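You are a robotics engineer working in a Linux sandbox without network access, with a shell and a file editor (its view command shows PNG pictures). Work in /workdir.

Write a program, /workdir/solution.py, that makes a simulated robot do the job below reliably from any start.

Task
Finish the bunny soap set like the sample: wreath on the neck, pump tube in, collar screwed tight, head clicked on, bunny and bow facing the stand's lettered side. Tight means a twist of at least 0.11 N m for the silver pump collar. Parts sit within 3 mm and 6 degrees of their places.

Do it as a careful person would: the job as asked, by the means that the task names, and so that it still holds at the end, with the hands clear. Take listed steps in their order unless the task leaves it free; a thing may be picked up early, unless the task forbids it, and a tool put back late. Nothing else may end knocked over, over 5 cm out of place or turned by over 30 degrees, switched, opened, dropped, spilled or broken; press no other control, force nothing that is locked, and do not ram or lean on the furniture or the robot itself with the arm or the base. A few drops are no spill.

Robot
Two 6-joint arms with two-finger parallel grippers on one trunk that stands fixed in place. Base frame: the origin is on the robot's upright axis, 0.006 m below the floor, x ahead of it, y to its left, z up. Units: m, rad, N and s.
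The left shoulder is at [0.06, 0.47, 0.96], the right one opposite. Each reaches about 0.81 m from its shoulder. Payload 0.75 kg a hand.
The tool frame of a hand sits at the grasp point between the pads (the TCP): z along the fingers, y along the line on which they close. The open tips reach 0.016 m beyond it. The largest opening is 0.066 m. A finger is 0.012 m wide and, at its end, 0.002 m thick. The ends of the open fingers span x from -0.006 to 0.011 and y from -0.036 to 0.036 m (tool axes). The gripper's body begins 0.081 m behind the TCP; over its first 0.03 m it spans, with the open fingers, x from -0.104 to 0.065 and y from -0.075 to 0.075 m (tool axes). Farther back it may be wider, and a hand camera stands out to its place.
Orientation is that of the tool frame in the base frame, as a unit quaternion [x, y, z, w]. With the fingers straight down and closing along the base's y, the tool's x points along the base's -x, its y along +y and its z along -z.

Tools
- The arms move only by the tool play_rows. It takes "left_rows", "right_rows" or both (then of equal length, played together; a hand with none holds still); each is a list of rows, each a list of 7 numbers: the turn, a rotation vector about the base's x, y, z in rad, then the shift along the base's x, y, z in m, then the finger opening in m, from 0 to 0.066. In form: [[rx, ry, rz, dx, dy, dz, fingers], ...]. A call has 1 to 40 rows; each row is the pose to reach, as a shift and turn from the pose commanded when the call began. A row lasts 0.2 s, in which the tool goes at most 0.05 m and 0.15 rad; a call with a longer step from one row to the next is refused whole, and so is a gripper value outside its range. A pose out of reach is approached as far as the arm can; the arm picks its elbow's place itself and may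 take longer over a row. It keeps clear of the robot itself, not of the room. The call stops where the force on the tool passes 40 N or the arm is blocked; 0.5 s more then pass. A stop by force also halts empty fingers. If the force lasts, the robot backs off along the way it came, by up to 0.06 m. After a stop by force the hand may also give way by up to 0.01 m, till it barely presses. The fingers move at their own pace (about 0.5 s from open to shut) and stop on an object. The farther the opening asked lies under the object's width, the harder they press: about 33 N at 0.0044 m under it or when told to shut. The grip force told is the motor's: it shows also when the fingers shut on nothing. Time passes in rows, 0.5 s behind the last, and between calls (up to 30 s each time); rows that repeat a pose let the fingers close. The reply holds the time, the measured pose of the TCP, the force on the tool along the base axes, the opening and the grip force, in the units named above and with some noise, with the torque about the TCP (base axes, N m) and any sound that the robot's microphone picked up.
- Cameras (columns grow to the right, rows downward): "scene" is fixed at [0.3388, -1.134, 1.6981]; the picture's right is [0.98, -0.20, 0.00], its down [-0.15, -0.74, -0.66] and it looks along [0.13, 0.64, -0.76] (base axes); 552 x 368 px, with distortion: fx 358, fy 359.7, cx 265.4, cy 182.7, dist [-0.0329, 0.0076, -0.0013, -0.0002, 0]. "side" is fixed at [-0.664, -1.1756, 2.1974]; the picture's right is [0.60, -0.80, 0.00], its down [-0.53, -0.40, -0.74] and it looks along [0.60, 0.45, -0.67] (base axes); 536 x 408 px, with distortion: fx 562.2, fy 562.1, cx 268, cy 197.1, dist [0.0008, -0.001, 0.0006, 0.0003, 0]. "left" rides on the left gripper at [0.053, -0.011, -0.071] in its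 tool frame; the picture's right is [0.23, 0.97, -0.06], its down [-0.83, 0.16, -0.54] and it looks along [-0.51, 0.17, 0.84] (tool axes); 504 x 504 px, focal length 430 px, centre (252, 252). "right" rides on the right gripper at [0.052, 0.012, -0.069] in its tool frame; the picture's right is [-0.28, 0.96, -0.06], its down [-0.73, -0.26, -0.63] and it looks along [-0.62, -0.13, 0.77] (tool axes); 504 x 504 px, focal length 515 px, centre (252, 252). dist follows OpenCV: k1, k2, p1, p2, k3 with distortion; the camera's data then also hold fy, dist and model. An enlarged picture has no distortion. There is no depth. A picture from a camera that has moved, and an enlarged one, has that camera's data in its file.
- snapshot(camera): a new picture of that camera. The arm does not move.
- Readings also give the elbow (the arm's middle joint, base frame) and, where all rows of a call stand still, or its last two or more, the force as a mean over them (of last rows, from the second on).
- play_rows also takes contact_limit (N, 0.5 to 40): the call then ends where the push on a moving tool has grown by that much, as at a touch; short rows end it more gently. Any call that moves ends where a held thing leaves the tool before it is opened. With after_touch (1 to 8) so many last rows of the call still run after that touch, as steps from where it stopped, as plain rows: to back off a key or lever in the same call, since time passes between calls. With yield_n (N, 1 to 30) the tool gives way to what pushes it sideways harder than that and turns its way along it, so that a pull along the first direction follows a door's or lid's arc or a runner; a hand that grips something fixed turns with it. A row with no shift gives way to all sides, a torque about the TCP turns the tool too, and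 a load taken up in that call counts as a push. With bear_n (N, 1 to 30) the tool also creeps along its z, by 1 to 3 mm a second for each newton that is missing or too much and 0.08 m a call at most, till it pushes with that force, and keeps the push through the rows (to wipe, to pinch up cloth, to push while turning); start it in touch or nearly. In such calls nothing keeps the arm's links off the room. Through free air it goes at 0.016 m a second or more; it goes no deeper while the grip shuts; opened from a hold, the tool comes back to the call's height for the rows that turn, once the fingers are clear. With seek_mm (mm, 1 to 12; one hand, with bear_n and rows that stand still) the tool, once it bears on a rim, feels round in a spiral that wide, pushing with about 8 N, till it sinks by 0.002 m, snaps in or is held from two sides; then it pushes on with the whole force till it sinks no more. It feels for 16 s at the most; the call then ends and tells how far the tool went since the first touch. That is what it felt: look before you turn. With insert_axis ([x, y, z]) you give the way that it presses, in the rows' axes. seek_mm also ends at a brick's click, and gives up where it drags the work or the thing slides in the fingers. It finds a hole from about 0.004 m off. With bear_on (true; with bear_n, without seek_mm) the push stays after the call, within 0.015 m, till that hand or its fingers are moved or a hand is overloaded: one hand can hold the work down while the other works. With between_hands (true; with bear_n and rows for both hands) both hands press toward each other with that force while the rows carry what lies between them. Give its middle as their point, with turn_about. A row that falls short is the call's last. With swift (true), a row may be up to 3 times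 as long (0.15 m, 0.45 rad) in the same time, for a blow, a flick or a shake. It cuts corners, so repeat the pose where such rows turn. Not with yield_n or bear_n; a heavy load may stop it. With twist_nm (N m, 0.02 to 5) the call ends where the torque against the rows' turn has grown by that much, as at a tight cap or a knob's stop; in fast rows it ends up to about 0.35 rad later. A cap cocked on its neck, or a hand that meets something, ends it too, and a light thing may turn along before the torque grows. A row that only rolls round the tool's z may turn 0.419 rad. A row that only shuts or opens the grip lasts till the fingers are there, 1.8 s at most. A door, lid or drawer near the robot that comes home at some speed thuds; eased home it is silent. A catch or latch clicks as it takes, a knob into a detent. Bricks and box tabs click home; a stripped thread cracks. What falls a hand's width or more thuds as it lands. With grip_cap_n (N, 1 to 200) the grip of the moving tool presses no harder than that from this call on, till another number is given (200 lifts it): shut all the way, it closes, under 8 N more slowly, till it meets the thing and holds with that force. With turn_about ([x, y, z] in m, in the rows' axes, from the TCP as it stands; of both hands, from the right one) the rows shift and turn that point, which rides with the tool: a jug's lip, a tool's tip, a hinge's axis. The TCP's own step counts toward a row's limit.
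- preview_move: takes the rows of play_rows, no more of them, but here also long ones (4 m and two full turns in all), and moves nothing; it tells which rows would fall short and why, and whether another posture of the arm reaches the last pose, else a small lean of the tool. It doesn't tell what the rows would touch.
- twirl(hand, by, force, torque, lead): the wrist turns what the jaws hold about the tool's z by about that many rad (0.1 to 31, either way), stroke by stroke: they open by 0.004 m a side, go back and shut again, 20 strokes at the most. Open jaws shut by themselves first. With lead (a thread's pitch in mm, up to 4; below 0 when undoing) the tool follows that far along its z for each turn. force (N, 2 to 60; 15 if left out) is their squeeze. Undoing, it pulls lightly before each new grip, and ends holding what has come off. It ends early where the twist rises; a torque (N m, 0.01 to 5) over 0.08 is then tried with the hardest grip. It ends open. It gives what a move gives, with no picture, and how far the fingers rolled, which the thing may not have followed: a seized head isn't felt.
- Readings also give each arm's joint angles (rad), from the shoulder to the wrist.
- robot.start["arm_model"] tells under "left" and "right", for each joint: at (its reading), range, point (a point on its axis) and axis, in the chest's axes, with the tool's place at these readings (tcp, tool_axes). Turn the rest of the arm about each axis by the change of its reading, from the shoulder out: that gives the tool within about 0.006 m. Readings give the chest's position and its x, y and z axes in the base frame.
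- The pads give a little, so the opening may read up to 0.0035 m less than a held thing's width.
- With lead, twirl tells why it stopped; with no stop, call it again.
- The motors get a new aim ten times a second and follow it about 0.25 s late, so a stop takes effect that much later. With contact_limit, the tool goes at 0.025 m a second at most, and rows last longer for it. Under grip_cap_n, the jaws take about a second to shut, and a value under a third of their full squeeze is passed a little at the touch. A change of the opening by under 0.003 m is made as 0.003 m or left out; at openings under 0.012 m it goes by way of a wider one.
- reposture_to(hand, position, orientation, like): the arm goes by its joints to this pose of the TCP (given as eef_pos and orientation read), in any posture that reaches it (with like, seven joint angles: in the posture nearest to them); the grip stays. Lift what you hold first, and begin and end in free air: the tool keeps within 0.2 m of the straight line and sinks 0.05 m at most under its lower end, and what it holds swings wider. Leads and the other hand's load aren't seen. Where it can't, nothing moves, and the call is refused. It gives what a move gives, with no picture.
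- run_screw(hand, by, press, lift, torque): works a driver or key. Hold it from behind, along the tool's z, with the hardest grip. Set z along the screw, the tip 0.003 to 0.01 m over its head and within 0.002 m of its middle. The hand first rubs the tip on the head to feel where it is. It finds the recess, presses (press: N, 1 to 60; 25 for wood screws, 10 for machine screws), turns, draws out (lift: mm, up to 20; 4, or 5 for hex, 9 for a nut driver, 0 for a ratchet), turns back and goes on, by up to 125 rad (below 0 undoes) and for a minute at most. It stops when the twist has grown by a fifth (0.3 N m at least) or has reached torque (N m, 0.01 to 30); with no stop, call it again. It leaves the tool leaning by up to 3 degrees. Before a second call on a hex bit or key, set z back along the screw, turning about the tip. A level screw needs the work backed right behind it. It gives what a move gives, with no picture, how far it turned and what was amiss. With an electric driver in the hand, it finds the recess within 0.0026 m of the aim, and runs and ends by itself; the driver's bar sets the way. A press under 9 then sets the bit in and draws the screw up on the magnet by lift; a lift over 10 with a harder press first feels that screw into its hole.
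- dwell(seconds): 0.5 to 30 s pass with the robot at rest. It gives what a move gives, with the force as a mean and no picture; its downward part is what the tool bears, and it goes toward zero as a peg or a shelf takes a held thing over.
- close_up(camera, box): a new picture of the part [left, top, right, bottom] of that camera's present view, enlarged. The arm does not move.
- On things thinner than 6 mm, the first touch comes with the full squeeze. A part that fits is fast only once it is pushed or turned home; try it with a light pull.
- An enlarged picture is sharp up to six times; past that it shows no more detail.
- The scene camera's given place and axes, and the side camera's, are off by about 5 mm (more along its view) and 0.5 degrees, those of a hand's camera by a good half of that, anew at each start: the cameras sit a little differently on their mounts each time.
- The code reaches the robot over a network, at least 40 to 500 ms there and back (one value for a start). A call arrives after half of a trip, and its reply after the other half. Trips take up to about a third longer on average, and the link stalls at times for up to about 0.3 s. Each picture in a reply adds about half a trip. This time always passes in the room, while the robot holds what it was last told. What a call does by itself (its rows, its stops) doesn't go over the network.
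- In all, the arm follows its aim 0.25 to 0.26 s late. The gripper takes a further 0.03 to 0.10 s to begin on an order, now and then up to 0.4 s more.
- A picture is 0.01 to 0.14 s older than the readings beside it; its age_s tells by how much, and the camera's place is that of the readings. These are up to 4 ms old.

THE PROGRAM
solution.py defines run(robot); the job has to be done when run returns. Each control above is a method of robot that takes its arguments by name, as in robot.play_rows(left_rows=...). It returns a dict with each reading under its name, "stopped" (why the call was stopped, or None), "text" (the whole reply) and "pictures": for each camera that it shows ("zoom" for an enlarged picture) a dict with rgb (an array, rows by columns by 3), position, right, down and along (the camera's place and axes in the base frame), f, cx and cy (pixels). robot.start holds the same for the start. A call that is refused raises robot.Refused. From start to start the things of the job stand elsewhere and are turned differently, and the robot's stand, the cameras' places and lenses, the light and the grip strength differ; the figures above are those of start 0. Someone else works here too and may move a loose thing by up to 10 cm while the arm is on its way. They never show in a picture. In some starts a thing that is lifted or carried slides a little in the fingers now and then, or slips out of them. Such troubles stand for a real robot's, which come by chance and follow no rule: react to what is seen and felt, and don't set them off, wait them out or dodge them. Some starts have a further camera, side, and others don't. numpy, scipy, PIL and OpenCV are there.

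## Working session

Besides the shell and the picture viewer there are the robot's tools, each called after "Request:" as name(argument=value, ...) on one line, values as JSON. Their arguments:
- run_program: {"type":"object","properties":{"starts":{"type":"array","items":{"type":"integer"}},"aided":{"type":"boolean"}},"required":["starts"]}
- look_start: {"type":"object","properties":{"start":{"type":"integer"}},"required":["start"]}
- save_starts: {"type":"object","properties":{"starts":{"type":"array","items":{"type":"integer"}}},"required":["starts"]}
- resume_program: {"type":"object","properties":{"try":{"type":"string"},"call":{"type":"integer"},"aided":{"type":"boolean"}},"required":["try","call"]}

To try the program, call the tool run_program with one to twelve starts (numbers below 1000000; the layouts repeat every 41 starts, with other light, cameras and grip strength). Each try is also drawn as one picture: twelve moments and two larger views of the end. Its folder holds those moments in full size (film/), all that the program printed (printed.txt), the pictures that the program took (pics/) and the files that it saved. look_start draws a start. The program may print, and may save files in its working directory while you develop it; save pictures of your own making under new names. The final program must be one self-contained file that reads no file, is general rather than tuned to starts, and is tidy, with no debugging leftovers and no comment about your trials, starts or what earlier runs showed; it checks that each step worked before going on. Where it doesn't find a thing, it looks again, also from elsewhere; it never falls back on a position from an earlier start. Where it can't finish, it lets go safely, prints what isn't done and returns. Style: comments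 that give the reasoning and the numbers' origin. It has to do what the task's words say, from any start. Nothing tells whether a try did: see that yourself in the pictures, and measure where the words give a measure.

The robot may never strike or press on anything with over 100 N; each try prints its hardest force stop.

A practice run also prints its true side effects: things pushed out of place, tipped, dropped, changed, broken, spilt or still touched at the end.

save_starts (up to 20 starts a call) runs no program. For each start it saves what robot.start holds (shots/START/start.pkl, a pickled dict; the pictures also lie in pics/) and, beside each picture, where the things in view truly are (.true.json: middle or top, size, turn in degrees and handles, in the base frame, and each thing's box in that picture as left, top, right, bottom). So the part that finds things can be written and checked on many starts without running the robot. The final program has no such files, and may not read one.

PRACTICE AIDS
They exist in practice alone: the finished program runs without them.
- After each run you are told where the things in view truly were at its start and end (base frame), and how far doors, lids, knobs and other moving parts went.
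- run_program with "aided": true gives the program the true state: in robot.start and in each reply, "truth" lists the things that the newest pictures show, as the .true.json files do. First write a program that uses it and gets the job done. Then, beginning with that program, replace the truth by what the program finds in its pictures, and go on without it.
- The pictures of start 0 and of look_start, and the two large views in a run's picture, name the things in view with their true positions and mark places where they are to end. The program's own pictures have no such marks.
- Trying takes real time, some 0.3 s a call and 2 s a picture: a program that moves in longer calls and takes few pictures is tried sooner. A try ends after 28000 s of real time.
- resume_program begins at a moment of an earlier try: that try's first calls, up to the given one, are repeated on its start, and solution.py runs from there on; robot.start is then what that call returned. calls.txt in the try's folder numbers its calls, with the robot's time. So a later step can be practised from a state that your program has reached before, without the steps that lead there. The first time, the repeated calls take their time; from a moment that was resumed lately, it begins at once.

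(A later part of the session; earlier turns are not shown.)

```bash
cd /workdir && cat src/i_job.py
```

```text
# ----------------------------------------------------------------------------------------------
# The job
# ----------------------------------------------------------------------------------------------

TURNS = {'wreath': ALL_ROUND, 'tube': ALL_ROUND, 'collar': ALL_ROUND, 'soap': (0, 12)}
JOLT = spread(6, 10, 3, 3)  # of a part that slides in the fingers or tumbles from them
SWAY = spread(4, 0, 2, 2)  # of one whose turn is seen better in another picture
NUDGE = spread(2, 10, .8, .8)  # of one within the play of its seat
HUNG = pose((0, 0, .007), (23 * DEG, 0, 0))  # the bow with its back on the boss and its loops on the collar
THREAD = 3.  # nominal mm a turn
TIGHT = .26  # N m: the 0.11 asked for, and as much again and more for the friction in the reading


class Job:
    def __init__(self, robot):
        self.robot, self.belief = robot, Belief(robot.start)
        self.eyes = Eyes(robot, self.belief)
        self.arms = {side: Arm(robot, self.belief, side) for side in SIGN}
        self.planner = Planner(self.belief, self.eyes, self.arms)
        self.scout = Scout(self.belief, self.eyes, self.arms, self.planner)
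        self.held = None  # the Move with which a hand holds its load
        self.worker = None  # the side that screws and clicks
        self.front_known = False  # the bottle's outline doesn't tell where the bunny is
        self.rests = {'collar': 119.3, 'head': 157.}  # their heights on thread and stem, till they are fast

    # -- Taking a part from here to there --

    def seat(self, name):
        belief, (onto, (x, y, z)) = self.belief, SEATS[name]

        def at():
            place = np.array([x, y, self.rests.get(name, z)]) * belief.mm
            if name in ('bow', 'head'):  # these go over the tube, which has some play in the neck
                place[:2] = moved(belief.between(onto, 'tube'), UP * (place[2] - NECK_TOP * belief.mm))[:2]
            return belief.where(onto) @ pose(place)

        return Target(onto, at, TURNS.get(name, (0,)))

    def check(self, side, name, shift=.7):
        """Makes sure that a thing still stands where it did, give or take `shift` mm. Returns what
        was seen of it and of all that is on it."""
        family = self.belief.family(name)
        self.belief.loosen(name, spread(0, 1, shift, 0))
        for rider in family[1:]:
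            self.belief.loosen(rider, spread(.2, 1, .25, .1))
        # In a posture unlike those before, the camera may be farther off than the belief allows for.
        jolt = [(name, spread(0, 0, 3, 0)), (side + ' flex', spread(.4, .4, 4, 5))]
        seen = self.eyes.look(side, *family, jolts=[jolt])
        if not seen:
            raise Lost(name)
        return seen

    def check_load(self, arm):
        """Sees how a part lies in the fingers; if not as it did, it may have slid."""
        name = arm.load
        self.belief.loosen(name, spread(1, 1, .3, .3))
        self.eyes.look(arm.side, *self.belief.family(name)[::-1], jolts=[[(name, JOLT)]])
        if not self.holds(arm):
            raise Trouble(f'the {name} has slipped')

    def holds(self, arm):
        """The opening reads up to 3.5 mm under the width."""
        return -6 * MM < arm.posture.opening - self.planner.width(arm.load, self.held.heading) < 3 * MM

    def hover(self, arm, at, height, look, point=TIPS, within=.7 * MM):
        """Brings the tool exactly over at(), coming from above and looking on the way."""
        for extra in (7 * MM, 0):
            if arm.pose[2, 3] - at()[2, 3] > height + 2 * extra or not extra:
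                arm.glide(raised(at(), height + extra))
        look()
        arm.trim(raised(at(), arm.pose[2, 3] - at()[2, 3]), point, within)

    def enter(self, arm, at, height, depth, look, point, within, short, tries):
        """Hovers at a height and goes down past a rim to `depth`. Stopping `short` of that means
        that it has met the rim, which may just be a jerk of the joints; so it tries again."""
        for _ in range(tries):
            self.hover(arm, at, height, look, point, within)
            if arm.sink(raised(at(), depth)) < short:
                return True
            arm.glide(raised(arm.pose, .02))
        return False

    def grasp(self, arm, name, move):
        belief, gate, force = self.belief, self.planner.gate(name), self.planner.grip(name).force

        def at():
            return belief.where(name) @ self.planner.grasp(name, move.heading, move.pitch)

        def look():
            if self.eyes.share(self.eyes.frame(arm.side, arm.opening), name) > .15:
                self.check(arm.side, name)

        self.planner.failed.append((name, move))
        arm.fingers(self.planner.opening(name, move.heading))
        self.scout.go(arm, raised(at(), gate + .02))
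        look()
        if not self.enter(arm, at, gate, 0, look, TIPS, (.5 if name == 'wreath' else .8) * MM, 4 * MM, 2):
            raise Trouble(f'the fingers did not get round the {name}')
        for cap in sorted({6, force}):  # a weak grip closes slowly, and doesn't jolt loose parts
            arm.fingers(0, grip_cap_n=cap)
        belief.hand_over(name, arm.side, spread(1.5, 3, 1, .7))
        self.held = move
        if not self.holds(arm):
            raise Trouble(f'the fingers missed the {name}')
        self.planner.failed.pop()

    def pick(self, arm, name, move):
        self.grasp(arm, name, move)
        arm.glide(raised(arm.pose, self.planner.lift(name)))
        self.check_load(arm)

    def place(self, arm, name, target, turn):
        belief, onto = self.belief, target.onto
        watcher = arm.side

        def at():
            return target.at() @ about_z(HEADINGS[turn]) @ belief.between(name, arm.side)

        def fetch_watcher():
            return self.scout.view(target.at()[:3, 3] + UP * (.02 if onto == 'stand' else -.005),
                                   belief.family(onto) + belief.family(name), 55 * DEG, distance=.2)

        def look():
            nonlocal watcher
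            self.check_load(arm)
            if onto and watcher == arm.side:
                try:
                    return self.check(watcher, onto)
                except Lost:  # the load may hide it
                    watcher = fetch_watcher()
            if onto:
                self.check(watcher, onto)
                self.eyes.look(watcher, name, jolts=[[(name, SWAY)]])
                self.eyes.look(arm.side, *belief.family(onto))

        self.scout.go(arm, raised(at(), self.planner.lift(name)))
        if onto and name == 'bottle':  # its belly hides its foot from the hand that carries it
            watcher = fetch_watcher()
        look()
        # Beside the soap the fingers' ends may meet the stand; a bottle held by its belly may land on its rim.
        short = {'soap': 4.5, 'fallen bottle': 11}.get(name, 3) * MM
        for height, within in GATES[name] if onto else [(7, 3)]:
            if not self.enter(arm, at, height * belief.mm, max(height - 13, 0) * belief.mm, look,
                              belief.between(arm.side, name)[:3, 3], within * MM, short, 4):
                raise Trouble(f'the {name} does not go in')
        if arm.sink(at()) > short + .5 * MM:
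            raise Trouble(f'the {name} sticks short of its place')
        return self.release(arm, onto)

    def release(self, arm, onto):
        """Lets go, and looks where the part has settled. True if it shows."""
        belief, name = self.belief, arm.load
        if name == 'fallen bottle' and tilt_of(belief.where(name)) > 1:
            self.leave_standing(arm)
            return False
        if onto:
            belief.loosen(onto, spread(0, 1, 1.5, 0))  # it gives way as a part goes in
            belief.hand_over(name, onto, spread(1.5, 2, 1, 1.5))
        else:
            belief.stand_on_table(name)
        opening, self.held = self.planner.opening(name, self.held.heading), None
        arm.fingers(opening)
        arm.glide(raised(arm.pose, self.planner.gate(name) + .012))
        jolt = [(name, SWAY if name == 'bottle' else JOLT)]
        seen = self.eyes.look(arm.side, *belief.family(onto or name), jolts=[jolt])
        return any(part in seen for part in belief.family(name))

    def bring(self, name, target):
        """Takes a part to a target, by way of the table if need be. True if it is seen there."""
        for _ in range(3):
            move, stop = self.planner.choose(name, target, self.held)
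            arm = self.arms[move.side]
            if not self.held:
                self.pick(arm, name, move)
            self.planner.failed.append((name, self.held))
            seen = self.place(arm, name, stop, move.turn)
            self.planner.failed.pop()
            if stop is target:
                return seen
        raise Trouble(f'the {name} does not get to its place')

    def error(self, name, fast=False):
        """How far a part is from where it should be by now, or once it is fast: mm, and degrees."""
        onto, (x, y, z) = SEATS[name]
        T = self.belief.between(onto, name)
        turn = wrap(yaw_of(T), 2 * np.pi / len(TURNS.get(name, (0,)))) * (TURNS.get(name) is not ALL_ROUND)
        height = np.clip(T[2, 3] / self.belief.mm, z, z if fast else self.rests.get(name, z))
        return norm(T[:3, 3] - np.array([x, y, height]) * self.belief.mm) / MM, np.hypot(tilt_of(T), turn) / DEG

    def sits(self, name):
        """Within the task's 3 mm and 6 degrees, less what a turn may be misjudged by: up to 2 degrees
        for the bunny. What has caught on thread or stem stays: lifting it would lift the bottle."""
        if self.belief.parent[name] != SEATS[name][0]:
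            return False
        shift, turn = self.error(name)
        return shift < 5 if name in self.rests else shift < 3 and turn < (4 if name == 'bottle' else 5.5)

    def swings(self, name):
        """The jolts of a loose ring: it may have swung any way round, and the bow may hang on the boss."""
        seated = inv(self.belief.where(name)) @ self.seat(name).at()
        tilts = [pose()] + [HUNG] * (name == 'bow')
        return [[(name, NUDGE, seated @ about_z(turn) @ tilt)] for turn in HEADINGS for tilt in tilts]

    def inspect(self, name, test=None, slant=55 * DEG):
        """Looks at a part that has been put on, from one side after another, till it is clearly seen
        to sit, or to pass another test. Returns whether it does."""
        belief, onto, test, best = self.belief, self.belief.parent[name], test or self.sits, 0
        for azimuth in (None, -np.pi / 2, np.pi / 2):
            side = self.scout.view(belief.where(name)[:3, 3] + UP * .01, belief.family(onto), slant, azimuth)
            if not best:
                belief.loosen(name, spread(2, 1 if name == 'bottle' else 3, 1.5, 2))
            seen = self.check(side, onto)
            if name in ('wreath', 'bow') and max(best, seen.get(name, 0)) < Eyes.CLEAR:
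                seen.update(self.eyes.look(side, name, jolts=self.swings(name), margin=18 * MM))
            elif name in ('bow', 'head'):
                seen.update(self.eyes.look(side, name, jolts=[[(name, NUDGE)]]))
            best = max(best, *(seen.get(part, 0) for part in belief.family(name)))
            if best > Eyes.CLEAR and test(name):
                break
        if not best:
            raise Lost(name)
        return test(name)

    def askew(self, name):
        """The turn that the bow or the head lacks to the bottle and, once that is on it, the stand."""
        belief = self.belief
        turns = [yaw_of(belief.between(name, other)) for other in ('bottle', belief.parent['bottle']) if other]
        return np.mean(np.unwrap(turns))

    def faces_front(self, name, within):
        """Judged from above: from the side, a turn looks much like a tilt."""
        def test(part):
            return abs(self.askew(part)) < within * DEG and tilt_of(self.belief.where(part)) < tilt_of(HUNG) / 2

        return self.inspect(name, test, 15 * DEG)

    def make_way(self, name):
        """Moves what bars the way. The bottle can't be carried between bow and head, as the loops
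        cover the collar; so it makes way for the head before the bow goes on."""
        loose = [other for other in SEATS if self.belief.parent[other] is None and other not in (name, 'tube')
                 and (other, name) != ('bottle', 'head')]
        for part, movable in [('head', ['bottle'])] * (name == 'bow') + [(name, loose)]:
            clearing = self.planner.clearing(part, self.seat(part), movable)
            if clearing:
                self.bring(*clearing)

    def put_on(self, name):
        if self.sits(name):
            return
        if not self.held:
            self.make_way(name)
            if name not in TURNS:
                self.find_front()
        if not (self.bring(name, self.seat(name)) and self.sits(name) or self.inspect(name)):
            raise Trouble('the {} sits {:.1f} mm and {:.0f} degrees off'.format(name, *self.error(name)))

    # -- The other steps --

    def make_room(self):
        """The hand nearer to the tube works from above; the bottle goes where the other can hold it."""
        self.put_on('wreath')  # again, if it has come off as the bottle fell
        tube = self.belief.where('tube')[:3, 3]
        self.worker = min(SIGN, key=lambda side: norm(tube - SHOULDER[side]))
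        place = self.planner.bench(self.worker)[0]
        if place is not None:
            self.bring('bottle', self.planner.on_table(place, turns=ALL_ROUND))

    def made_fast(self, name):
        del self.rests[name]
        self.planner.handle = name

    def above(self, name, height, roll=0.):
        """The worker's tool on a part's axis, the fingers' ends at that height, the wrist rolled."""
        place = moved(self.belief.where(name), UP * height * self.belief.mm)
        return pose(place + UP * TIPS[2]) @ leaning(self.arms[self.worker].heading(place) - roll, 0)

    def hold_bottle(self, helper):
        belief, heading = self.belief, self.planner.bench(self.worker)[1]

        def at(back):
            return self.planner.side_hold(belief.where('bottle')[:3, 3], heading) @ pose(-UP * back)

        self.arms[self.worker].park()
        helper.fingers(WIDEST)
        helper.bend_wrist(-1)
        helper.travel(at(.07))
        for back in (.05, .03):
            self.check(helper.side, 'bottle')
            helper.glide(at(back))
        self.check(helper.side, 'bottle')
        for back in (.018, .008, 0, 0):
            helper.glide(at(back))
        helper.fingers(0, grip_cap_n=20)
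        belief.loosen('bottle', spread(0, 2, 1.5, 0))
        if helper.posture.opening < 46 * belief.mm:  # the belly is 55 wide there
            raise Trouble('the helping hand missed the bottle')

    def stroke(self, arm):
        """Turns the gripped collar as far as the wrist goes. True once it is tight."""
        def room():
            return HIGHEST[5] - SIGN[arm.side] * arm.q[5]

        arm.press(4)  # for the thread to catch
        arm.roll(.04, .02)
        idle = min(arm.posture.torque[2], .1)
        while room() > .4:
            # Slow rows, because the stop comes a quarter of a second late and the seat is hard.
            if arm.roll(min(room() - .3, 2.7), .07, THREAD * self.belief.mm, twist_nm=.1)['stopped']:
                twists = []
                for _ in range(14):
                    arm.roll(.015)
                    twists.append(arm.posture.torque[2] - idle)
                    if np.mean(twists[-2:]) > TIGHT:
                        arm.roll(-.035)  # lets the wrist's spring unwind
                        return True
        return False

    def screw(self):
        belief, arm, helper = self.belief, self.arms[self.worker], self.arms[OTHER[self.worker]]
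        self.hold_bottle(helper)

        def at():
            return self.above('collar', GRIPS['collar'].tips, -2.75)

        arm.fingers(self.planner.opening('collar') + 2 * LEEWAY)
        arm.travel(raised(at(), .055))
        self.check(arm.side, 'bottle')
        for _ in range(5):
            self.hover(arm, at, .012, lambda: self.check(arm.side, 'bottle'), UP * TIPS[2], .5 * MM)
            arm.sink(at())
            free = arm.bias
            arm.fingers(0, grip_cap_n=HARD)
            tight = self.stroke(arm)
            arm.send([arm.q], arm.bias if tight else free)
            arm.fingers(self.planner.opening('collar') + 2 * LEEWAY)
            arm.glide(raised(arm.pose, .055 if tight else .022))
            belief.loosen('collar', spread(1, 0, .5, 3))
            belief.loosen('tube', spread(1, 0, .7, .3))
            belief.loosen('wreath', spread(0, 5, .3, 0))
            self.check(arm.side, 'bottle', 1.5)
            if tight:
                break
            arm.roll(SIGN[arm.side] * (arm.solve(at()) - arm.q)[5])
        self.let_go(helper)
        self.check(arm.side, 'bottle', 1.5)
        if not tight or self.error('collar', fast=True)[0] > 2.5:
            raise Trouble('the collar does not run down its thread')
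        self.made_fast('collar')

    def find_bunny(self, azimuths=None):
        """Looks at the belly toward one azimuth after another, or else face to face, until the
        bunny shows. Once the bow is on, it and all else turn with the bottle."""
        belief = self.belief
        for azimuth in azimuths or [yaw_of(belief.where('bottle')) / DEG + 90]:
            side = self.scout.view((belief.where('bottle') @ belief.up(85))[:3, 3], belief.family('bottle'),
                                   70 * DEG, azimuth * DEG)
            self.check(side, 'bottle')
            angle = self.eyes.bunny(self.eyes.close_up(side, 'bottle'))
            if angle is not None:
                belief.turn_axes('bottle', angle, [] if belief.parent['bow'] == 'bottle' else belief.riders('bottle'))
                return True
        return False

    def find_front(self):
        """Measured anew each time, since the light bottle may turn as a part goes on."""
        belief = self.belief
        if not (self.front_known or self.find_bunny([0, -75, 75, -150, 150]) or belief.parent['bow']):
            T = belief.where('bottle')
            self.bring('bottle', self.planner.on_table(T[:3, 3], yaw_of(T), range(9, 16)))  # about face
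            raise Trouble('the bunny does not show')
        if belief.parent['head'] and not self.front_known:  # a fall may have swung the bow round
            for _ in range(5):
                if self.faces_front('bow', 15) or not self.straighten_bow():
                    break
        self.find_bunny()
        self.front_known = True
        if belief.parent['head']:  # the hand that carries the bottle sees little but the spout
            self.faces_front('head', 6)

    def click(self):
        """Presses the head home with the shut fingers' ends: held by its sides, it would slide."""
        self.worker, roll = self.planner.presser(self.worker)
        belief, arm = self.belief, self.arms[self.worker]

        def at():
            return self.above('head', 17.7, roll) @ pose(-TIPS * [1, 0, 0])

        self.scout.go(arm, raised(at(), .025))
        self.check(arm.side, 'bottle')
        arm.fingers(.006)
        self.hover(arm, at, .006, lambda: self.check(arm.side, 'bottle'))
        arm.sink(at())
        free, top = arm.bias, at()
        for _ in range(16):
            if arm.press(2.5, top).get('heard') or arm.posture.force[2] > 33:
                break
        sunk = top[2, 3] - arm.pose[2, 3]
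        arm.send([arm.q] * 2, free)
        arm.glide(raised(arm.pose, .025))
        belief.put('head', 'bottle', lambda: raised(belief.between('bottle', 'head'), -sunk))
        if not self.inspect('head', lambda name: self.error(name, fast=True)[0] < 2.5):
            raise Trouble('the head has not clicked on')
        self.made_fast('head')

    def straighten_bow(self):
        """Under the head it can't be taken off any more. It is drawn back off the boss if it hangs
        there, or else turned just clear of the collar, as far as one grasp goes. False if no hand gets at it."""
        belief, hung = self.belief, tilt_of(self.belief.where('bow')) > tilt_of(HUNG) / 2
        move = self.planner.twist(0 if hung else wrap(self.askew('bow')))
        if move.cost == np.inf:
            return False
        arm, left = self.arms[move.side], self.askew('bow') - move.turn
        try:
            self.grasp(arm, 'bow', move)
            arm.glide(belief.where('bow') @ pose((0, 3 * MM * hung, 2 * MM)) @ belief.between('bow', arm.side))
            for _ in range(int(abs(move.turn) / .25) + 2):  # in steps so short that chord and arc agree
                self.check_load(arm)
                yaw = yaw_of(belief.where('bow')) + np.clip(wrap(self.askew('bow') - left), -.25, .25)
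                level = pose(self.seat('bow').at()[:3, 3] + UP * 2 * MM, UP * yaw)
                arm.glide(level @ belief.between('bow', arm.side))
        finally:
            if self.held:
                self.release(arm, 'bottle')
        return True

    def look_over(self):
        """While the bottle was carried, loose parts may have shifted and it may have turned."""
        for _ in range(3):
            self.find_bunny()
            for name in ('bottle', 'soap'):
                self.inspect(name)
                self.put_on(name)
            if self.faces_front('bow', 4) or not self.straighten_bow():
                break
        self.faces_front('head', 5)
        wrong = [name for name in SEATS if not (self.sits(name) or self.inspect(name))]
        if wrong:
            raise Trouble('out of place: ' + ', '.join(wrong))

    # -- When something goes wrong --

    def let_go(self, arm):
        """The helping hand opens and draws back the way it came."""
        arm.fingers(WIDEST)
        arm.glide(arm.pose @ pose(-UP * .07))

    def leave_standing(self, arm):
        """The bottle is on its foot again, facing any way."""
        belief, self.held = self.belief, None
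        belief.put('bottle', None, lambda: pose(moved(belief.where('fallen bottle'), LYING[:3, 3] * belief.mm)))
        belief.stand_on_table('bottle')
        self.scout.found('bottle')
        self.let_go(arm)

    def find_things(self):
        """Finds what is missing, and stands the bottle up if it has fallen over."""
        self.scout.find()
        if self.scout.toppled:
            self.bring('fallen bottle', self.planner.upright())
            if self.belief.parent['wreath'] == 'bottle':
                self.inspect('wreath')

    def unclench(self, arm):
        if not arm.load and arm.opening == 0:
            arm.fingers(arm.posture.opening + 3 * LEEWAY)

    def withdraw(self, arm):
        """Out from between the things: straight up, as far as the arm goes."""
        if arm.bent < 0:
            return self.let_go(arm)
        for height in np.arange(self.belief.table + .3 - arm.pose[2, 3], .01, -.02):
            if arm.reaches(raised(arm.pose, height), arm.slack - .05) is not None:
                return arm.glide(raised(arm.pose, height), step=.015)

    def recover(self, trouble):
        """Gets the hands clear, and marks what has to be looked for."""
        belief, lost = self.belief, {trouble.name} if isinstance(trouble, Lost) else set()
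        if 'tube' in lost and belief.parent['tube'] is None:
            lost.add('holder')
        if not self.rests:  # nothing comes off the bottle any more
            lost -= set(belief.riders('bottle'))
        for arm in self.arms.values():
            if arm.load and not self.holds(arm):
                lost.add(arm.load)
                self.scout.dropped.add(arm.load)
                belief.stand_on_table(arm.load)
                self.held = None
        for way in (self.unclench, self.withdraw, Arm.park):
            for arm in sorted(self.arms.values(), key=lambda arm: -arm.pose[2, 3]):
                self.try_to(f'{arm.side} hand clear', lambda: way(arm))
        for name in lost:
            self.scout.lose(name)
        self.front_known &= 'bottle' not in lost

    def set_down(self):
        """Puts what a hand still holds on the freest place of the table that it can reach."""
        name = self.arms[self.held.side].load
        places, room = self.planner.spots(name)
        for place in places[np.argsort(-room)[::len(room) // 8 + 1]]:
            target = self.planner.on_table(place, turns=ALL_ROUND)
            if not isinstance(self.try_to(f'{name} set down', lambda: self.bring(name, target)), NoWay):
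                break

    def try_to(self, title, action):
        """Returns the trouble, if there was any."""
        try:
            action()
        except (Trouble, self.robot.Refused, np.linalg.LinAlgError) as trouble:
            print(f'{title}: {trouble}')
            return trouble.with_traceback(None)  # which would keep its pictures alive

    def attempt(self, title, step):
        for _ in range(5):
            trouble = self.try_to(title, self.find_things) or self.try_to(title, step)
            if not trouble:
                return True
            self.recover(trouble)
        return False

    def steps(self):
        return [
            ('wreath on the neck', lambda: self.put_on('wreath')),
            ('bottle within both hands\' reach', self.make_room),
            ('pump tube in', lambda: self.put_on('tube')),
            ('collar on', lambda: self.put_on('collar')),
            ('collar screwed tight', self.screw),
            ('bow on', lambda: self.put_on('bow')),
            ('head on', lambda: self.put_on('head')),
            ('head clicked', self.click),
            ('soap on the stand', lambda: self.put_on('soap')),
            ('bottle on the stand', lambda: self.put_on('bottle')),
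            ('all parts in their places', self.look_over),
        ]

    def run(self):
        steps = self.steps()
        while steps and self.attempt(*steps[0]):
            steps.pop(0)
        if self.held:
            self.set_down()
        self.recover(None)
        print('Not done: ' + ', '.join(title for title, _ in steps) if steps else 'The soap set is finished.')


def run(robot):
    Job(robot).run()
```

Request:
resume_program(try="048_start66", call=483, aided=true)

```text
start 66: the program ran to its end; ended at 1708 s after 516 calls; force stops 0; side effects: paper plate was pushed out of place; picture: runs/049_start66/film.png
truly, at the start (base frame, m): marble soap stand middle [0.417, 0.071, 0.759], turned -96.0 degrees; small bunny bottle middle [0.412, 0.226, 0.816], turned 27.0 degrees; paper rose wreath middle [0.309, 0.199, 0.756], turned -81.0 degrees; white pump tube middle [0.344, 0.309, 0.835], turned 158.0 degrees; purple satin bow middle [0.323, -0.186, 0.757], turned 24.0 degrees; oval guest soap middle [0.328, -0.065, 0.761], turned -3.0 degrees; silver pump collar middle [0.297, 0.08, 0.759], turned 153.0 degrees; silver pump head middle [0.282, -0.108, 0.76], turned -95.0 degrees; sample soap set middle [0.411, -0.175, 0.855], turned -87.0 degrees; tall pump holder middle [0.344, 0.309, 0.813], turned -89.0 degrees; scalloped paper plate middle [0.58, 0.203, 0.796], turned -61.0 degrees; paint bottle cap middle [0.508, 0.505, 0.984], turned -13.0 degrees; sealed sequin box middle [0.447, 0.408, 0.767], turned -75.0 degrees; paint bottle middle [0.508, 0.505, 0.94], turned -13.0 degrees; wrapped napkin pack middle [0.609, 0.217, 0.797], turned -61.0 degrees; black plastic tray middle [0.447, 0.408, 0.757], turned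 -75.0 degrees
truly, at the end (base frame, m): marble soap stand middle [0.417, 0.071, 0.759], turned -96.0 degrees; small bunny bottle middle [0.528, 0.235, 0.818], turned 60.0 degrees; paper rose wreath middle [0.534, 0.239, 0.866], turned -86.0 degrees; white pump tube middle [0.53, 0.237, 0.843], turned -145.0 degrees; purple satin bow middle [0.538, 0.241, 0.895], turned 64.0 degrees; oval guest soap middle [0.413, 0.037, 0.77], turned 83.0 degrees; silver pump collar middle [0.534, 0.24, 0.88], turned -168.0 degrees; silver pump head middle [0.547, 0.255, 0.918], turned 47.0 degrees; tall pump holder middle [0.344, 0.309, 0.813], turned -89.0 degrees; paint bottle cap middle [0.504, 0.537, 0.984], turned -19.0 degrees; paint bottle middle [0.504, 0.537, 0.94], turned -19.0 degrees; glitter jar lid middle [0.382, 0.579, 0.875], turned -141.0 degrees; paint bottle cap middle [0.558, 0.535, 0.984], turned 18.0 degrees; sealed sequin box middle [0.439, 0.414, 0.767], turned -74.0 degrees; paint bottle middle [0.558, 0.535, 0.94], turned 18.0 degrees; black plastic tray middle [0.437, 0.414, 0.757], turned -73.0 degrees
truly, parts that move: white craft case lid turns from 0 (shut) to 105 (open) degrees: -0 at the start, -0 to -0 on the way, -0 at the end
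bottle on the stand: the bottle is not to be seen where it should be
bottle on the stand: the bottle is not to be seen where it should be
bottle on the stand: the bottle is not to be seen where it should be
bottle on the stand: not found: fallen bottle, bottle
bottle on the stand: not found: fallen bottle, bottle
Not done: bottle on the stand, all parts in their places
```

View /workdir/runs/049_start66/film.png

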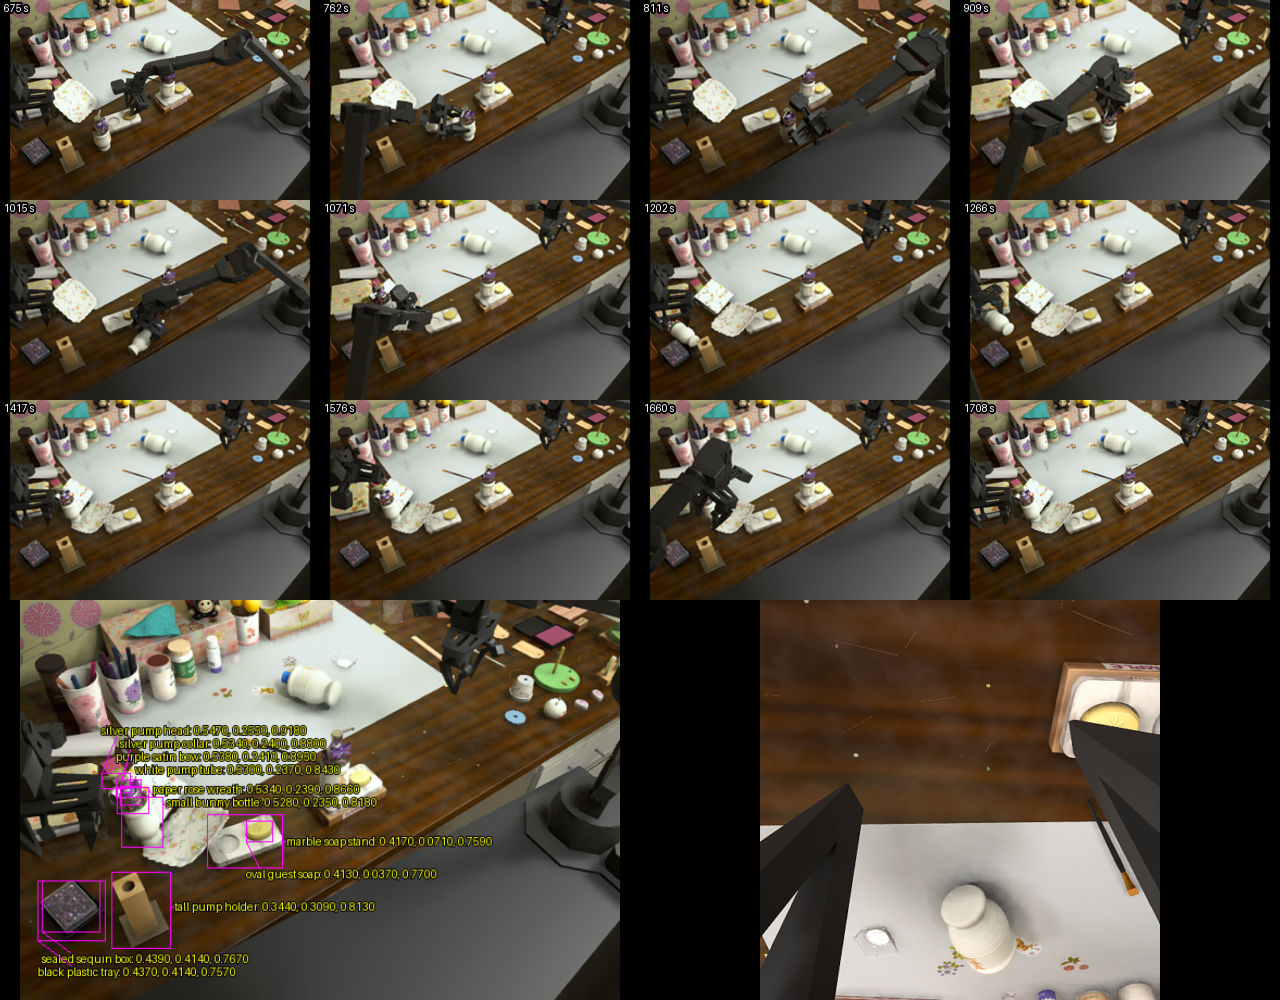

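```bash
cd /workdir && cat runs/049_start66/dev.txt | cut -c1-200 | head -150; cat y7.py
```

```text
483 > recover (the bottle is not to be seen where it should be)
484 . l [ 326.1  365.2 1048.7] F -2 1 -2 T 0.0 o 13.4 0  
484 CHECKPOINT bottle_on_the_
485 . l [ 284.9  210.1 1091.2] F -4 4 -3 T 0.0 o 13.4 0  
486 . l [ 282.9  212.4 1093.9] F 4 -6 4 T 0.02 o 13.4 0  
487 . l [ 282.8  212.4 1093.9] F 4 -3 2 T -0.03 o 66.0 0  
487 < view ([350.9 175.5 842.4] (sample stand bottle fallen bottle holder tube wreath soap bow collar head) 0.3491) = left
491 fit sample 0.69 chi 0 0.1d 0.5mm
491 fit other 0.81 chi 0 0.1d 0.5mm
491 fit holder 0.87 chi 1 0.2d 0.2mm
491 fit wreath 0.02 chi 0 0.1d 0.3mm
491 fit soap 0.87 chi 0 0.1d 0.1mm
491 fit bow -0.03 chi 0 0.0d 0.1mm
491 fit collar -0.01 chi 0 0.0d 0.1mm
491 fit head 0.03 chi 1 0.1d 0.4mm
491 seek bottle False [346.4 178.9 754.2] -35
491 seek fallen bottle True [452.4 214.3 754.2] 0
491 < choose (fallen bottle [275.   -5.9] None) = (left/h0/p-12/t0/c0.2 [275.   -5.9])
491 > grasp (left fallen bottle left/h0/p-12/t0/c0.2)
492 . l [ 282.8  212.4 1093.9] F 4 -4 1 T -0.04 o 66.0 0  
493 . l [454.9 218.1 853.6] F -6 4 2 T -0.04 o 66.0 0  
494 . l [457.8 218.  854.1] F -7 3 0 T -0.01 o 66.0 0  
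495 fit fallen bottle 0.61 chi 1 1.2d 0.3mm
495 fit fallen bottle 0.61 chi 1 1.2d 0.4mm
496 . l [455.2 220.  841.4] F 1 0 2 T -0.03 o 66.0 0  
497 . l [456.5 220.7 834.7] F 1 -1 2 T -0.02 o 66.0 0  
498 fit fallen bottle 0.61 chi 1 0.6d 0.1mm
498 fit fallen bottle 0.61 chi 1 0.6d 0.5mm
499 . l [456.1 220.8 832.8] F -3 2 2 T -0.01 o 66.0 0  
500 . l [456.2 221.  832.2] F -6 3 2 T -0.01 o 66.0 0  
501 . l [455.3 219.9 831.8] F -6 3 1 T -0.03 o 66.0 0  
502 . l [457.4 218.9 831.6] F 1 0 1 T -0.02 o 66.0 0  
503 . l [457.3 220.2 831.6] F 1 -1 1 T -0.01 o 66.0 0  
503 trim 1.0 5 0.7 q3 1.33
504 . l [458.2 221.1 826.7] F 0 0 2 T -0.04 o 66.0 0  
504 step 2.0 2.1
505 . l [456.9 220.7 820.2] F 1 0 2 T 0.0 o 66.0 0  
505 step 0.9 0.5
506 . l [457.2 219.8 813.9] F 1 0 3 T -0.07 o 66.0 0  
506 step 0.7 0.7
507 . l [455.1 218.7 806.9] F 0 0 2 T -0.05 o 66.0 0  
507 step 2.0 -0.1
508 . l [456.  219.9 798.7] F 1 0 2 T -0.01 o 66.0 0  
508 step 0.6 -1.2
509 . l [455.  219.5 792. ] F -2 1 3 T -0.08 o 66.0 0  
509 step 1.7 0.3
510 . l [458.3 218.8 787.6] F -5 3 1 T -0.01 o 66.0 0  
510 step 2.1 0.1
510 < sink ([458.6 214.7 788.6]) = 0.0001402
511 . l [458.9 218.8 786.8] F -5 2 2 T -0.04 o 57.1 6 {'grip_cap_n': 6} 
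512 . l [458.9 218.7 786.8] F -3 1 3 T -0.05 o 56.8 32 {'grip_cap_n': 200} 
513 . l [456.9 219.7 808.8] F 2 -1 -6 T 0.03 o 56.8 31  
514 fit fallen bottle 0.56 chi 2 1.9d 1.3mm
514 fit fallen bottle 0.60 chi 1 6.1d 3.3mm
514 > place (left fallen bottle [275.   -5.9] 0)
515 . l [298.7  28.9 876.5] F 0 -1 1 T 0.05 o 56.8 32  
516 . l [295.1  27.6 873.6] F -4 3 2 T 0.09 o 56.8 32  
517 fit fallen bottle 0.52 chi 1 1.0d 0.5mm
517 fit fallen bottle 0.55 chi 0 2.7d 1.5mm
518 . l [296.4  27.  860.6] F -4 3 2 T -0.08 o 56.8 32  
519 . l [295.6  26.1 853.3] F -3 4 1 T -0.17 o 56.8 32  
520 fit fallen bottle 0.50 chi 1 0.9d 0.5mm
520 fit fallen bottle 0.50 chi 0 2.0d 1.0mm
520 trim 0.6 0 0.6 q3 1.73
521 . l [296.6  25.8 847.1] F -4 4 1 T -0.06 o 56.8 32  
521 step 0.9 1.0
522 . l [296.6  26.1 846.2] F 3 -1 2 T -0.13 o 56.8 31  
522 step 1.0 0.9
523 . l [296.7  25.9 846.1] F -2 2 6 T -0.1 o 56.8 32  
523 step 1.2 0.8
524 . l [295.8  25.6 846.1] F -3 2 6 T 0.08 o 56.8 32  
524 step 0.6 0.8
525 . l [295.8  25.6 846.1] F 0 0 5 T 0.01 o 56.8 32  
525 step 0.6 0.8
526 . l [295.8  25.7 846.1] F 6 -3 5 T -0.17 o 56.8 32  
526 step 0.6 0.8
527 . l [295.8  25.7 846. ] F 4 -3 6 T -0.16 o 56.8 32  
527 step 0.6 0.7
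528 . l [295.8  25.6 846.1] F 0 0 2 T -0.1 o 56.8 32  
528 < sink ([291.6  22.9 841.4]) = 0.0006986
529 . l [295.8  25.6 846.1] F -1 1 2 T -0.04 o 56.8 31  
529 step 0.7 0.8
530 . l [295.8  25.6 846. ] F -2 1 4 T -0.04 o 56.8 32  
530 step 0.7 0.7
530 < sink ([291.6  22.9 841.4]) = 0.0006931
530 > release (left None)
531 . l [295.4  25.9 845.7] F -2 2 2 T -0.08 o 66.0 0  
532 . l [327.5  84.3 859. ] F 4 -4 -5 T 0.2 o 66.0 0  
532 > inspect (wreath)
533 . l [ 325.6  367.5 1044. ] F 5 -2 1 T 0.02 o 66.0 0  
534 . l [ 326.1  364.8 1040.5] F -1 0 1 T -0.02 o 66.0 0  
535 . r [267.5 -31.2 922.9] F -3 -5 1 T 0.03 o 44.0 0  
536 . r [269.  -28.6 926.6] F -2 -6 0 T -0.05 o 44.0 0  
537 . r [268.5 -27.9 925.8] F -4 -6 0 T 0.0 o 66.0 0  
537 < view ([290.7  18.1 872. ] (bottle wreath tube collar bow head) 0.9599 None) = right
538 fit bottle 0.76 chi 0 0.5d 1.1mm
538 fit wreath 0.32 chi 15 12.1d 4.0mm
538 fit tube 0.47 chi 1 0.2d 0.4mm
538 fit collar 0.51 chi 1 0.2d 0.4mm
538 fit bow 0.62 chi 3 5.5d 0.2mm
538 fit head 0.37 chi 4 0.9d 0.7mm
538 fit bottle 0.76 chi 0 0.2d 1.2mm
538 fit wreath 0.31 chi 15 12.4d 4.0mm
538 fit tube 0.47 chi 0 0.1d 0.3mm
538 fit collar 0.50 chi 1 0.1d 0.4mm
538 fit bow 0.61 chi 2 4.4d 0.1mm
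538 fit head 0.37 chi 4 1.0d 1.0mm
539 fit wreath 0.24 chi 18 11.0d 1.0mm
539 fit wreath 0.54 chi 0 1.3d 0.9mm
539 fit wreath 0.54 chi 3 16.3d 1.0mm
539 fit wreath 0.54 chi 1 8.8d 1.0mm
539 fit wreath 0.55 chi 1 6.2d 0.9mm
539 fit wreath 0.54 chi 4 21.2d 0.9mm
539 fit wreath 0.55 chi 0 3.8d 0.9mm
539 fit wreath 0.54 chi 1 11.2d 0.9mm
539 fit wreath 0.54 chi 2 13.7d 1.1mm
539 fit wreath 0.55 chi 0 1.3d 0.9mm
539 fit wreath 0.54 chi 3 16.3d 1.0mm
539 fit wreath 0.54 chi 1 8.9d 0.9mm
539 fit wreath 0.55 chi 1 6.1d 0.8mm
539 fit wreath 0.54 chi 4 18.8d 1.0mm
539 fit wreath 0.55 chi 0 3.9d 0.9mm
539 fit wreath 0.55 chi 1 11.2d 1.0mm
539 fit wreath 0.54 chi 2 13.6d 1.1mm
539 fit wreath 0.54 chi 0 1.4d 1.1mm
539 fit wreath 0.53 chi 3 16.3d 1.0mm
539 fit wreath 0.54 chi 1 8.9d 1.0mm
539 fit wreath 0.53 chi 1 6.0d 0.9mm
539 fit wreath 0.55 chi 4 18.9d 0.9mm
539 fit wreath 0.55 chi 0 3.7d 1.0mm
539 fit wreath 0.54 chi 1 11.1d 0.9mm
539 fit wreath 0.54 chi 2 13.7d 1.0mm
539 < error (wreath) = (0.9721 0.4736)
539 < error (wreath) = (0.9721 0.4736)
539 < choose (bottle stand) = (left/h195/p0/t0/c0.0 stand)
540 . r [221.4  11.6 877. ] F 0 -6 1 T 0.03 o 66.0 0  
541 . r [221.6  11.9 876.5] F 0 0 -1 T -0.09 o 66.0 0  
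541 < view ([290.5  18.2 842.4] (bottle wreath tube collar bow head) 1.222 0) = right
542 fit bottle 0.53 chi 1 0.1d 0.6mm
542 fit wreath 0.41 chi 0 0.2d 0.3mm
542 fit tube 0.61 chi 0 0.2d 0.1mm
542 fit collar 0.38 chi 0 0.1d 0.2mm
542 fit bow 0.54 chi 0 0.2d 0.2mm
542 fit head 0.55 chi 1 0.1d 0.5mm
542 fit bottle 0.55 chi 0 0.1d 0.6mm
542 fit wreath 0.40 chi 0 0.2d 0.5mm
542 fit tube 0.61 chi 0 0.2d 0.2mm
542 fit collar 0.38 chi 0 0.1d 0.3mm
542 fit bow 0.54 chi 0 0.2d 0.3mm
542 fit head 0.55 chi 1 0.2d 0.5mm
@harness
def run(robot):
    job = restore(robot, '/workdir/runs/048_start66/cp_bottle_on_the_.pkl', Job); B = job.belief; az = None
    if az is None:
        for a in job.arms.values(): a.aim, a.way = a.q, np.zeros(6)
        job.arms["left"].opening = job.arms["left"].posture.opening * (job.arms["left"].posture.opening > .003)
    else:
        arm = job.arms['left']; arm.fingers(.012); p = (B.where('bottle') @ B.up(158 if B.parent['head'] else 118))[:3, 3] + UP * .016; d = rot(UP * az * DEG)[:, 0]
        T = lambda k: pose(p + d * k) @ leaning(arm.heading(p) + wrap(az * DEG + np.pi / 2 - arm.heading(p), np.pi) * 0 + wrap(az * DEG - arm.heading(p), np.pi), 0)
        job.scout.go(arm, T(-.06)); arm.glide(T(.05), step=.012); arm.glide(raised(arm.pose, .03)); robot.snapshot(camera='scene'); tell(*SEATS)
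    job.scout.dropped.add('bottle'); job.recover(Lost('bottle'))
    steps = job.steps(); k = [t.replace(' ', '_').startswith('bottle_on') for t, _ in steps].index(True)
    job.steps = lambda: steps[k:k + 2]
    job.run(); robot.snapshot(camera='scene'); tell(*SEATS, 'stand')
```

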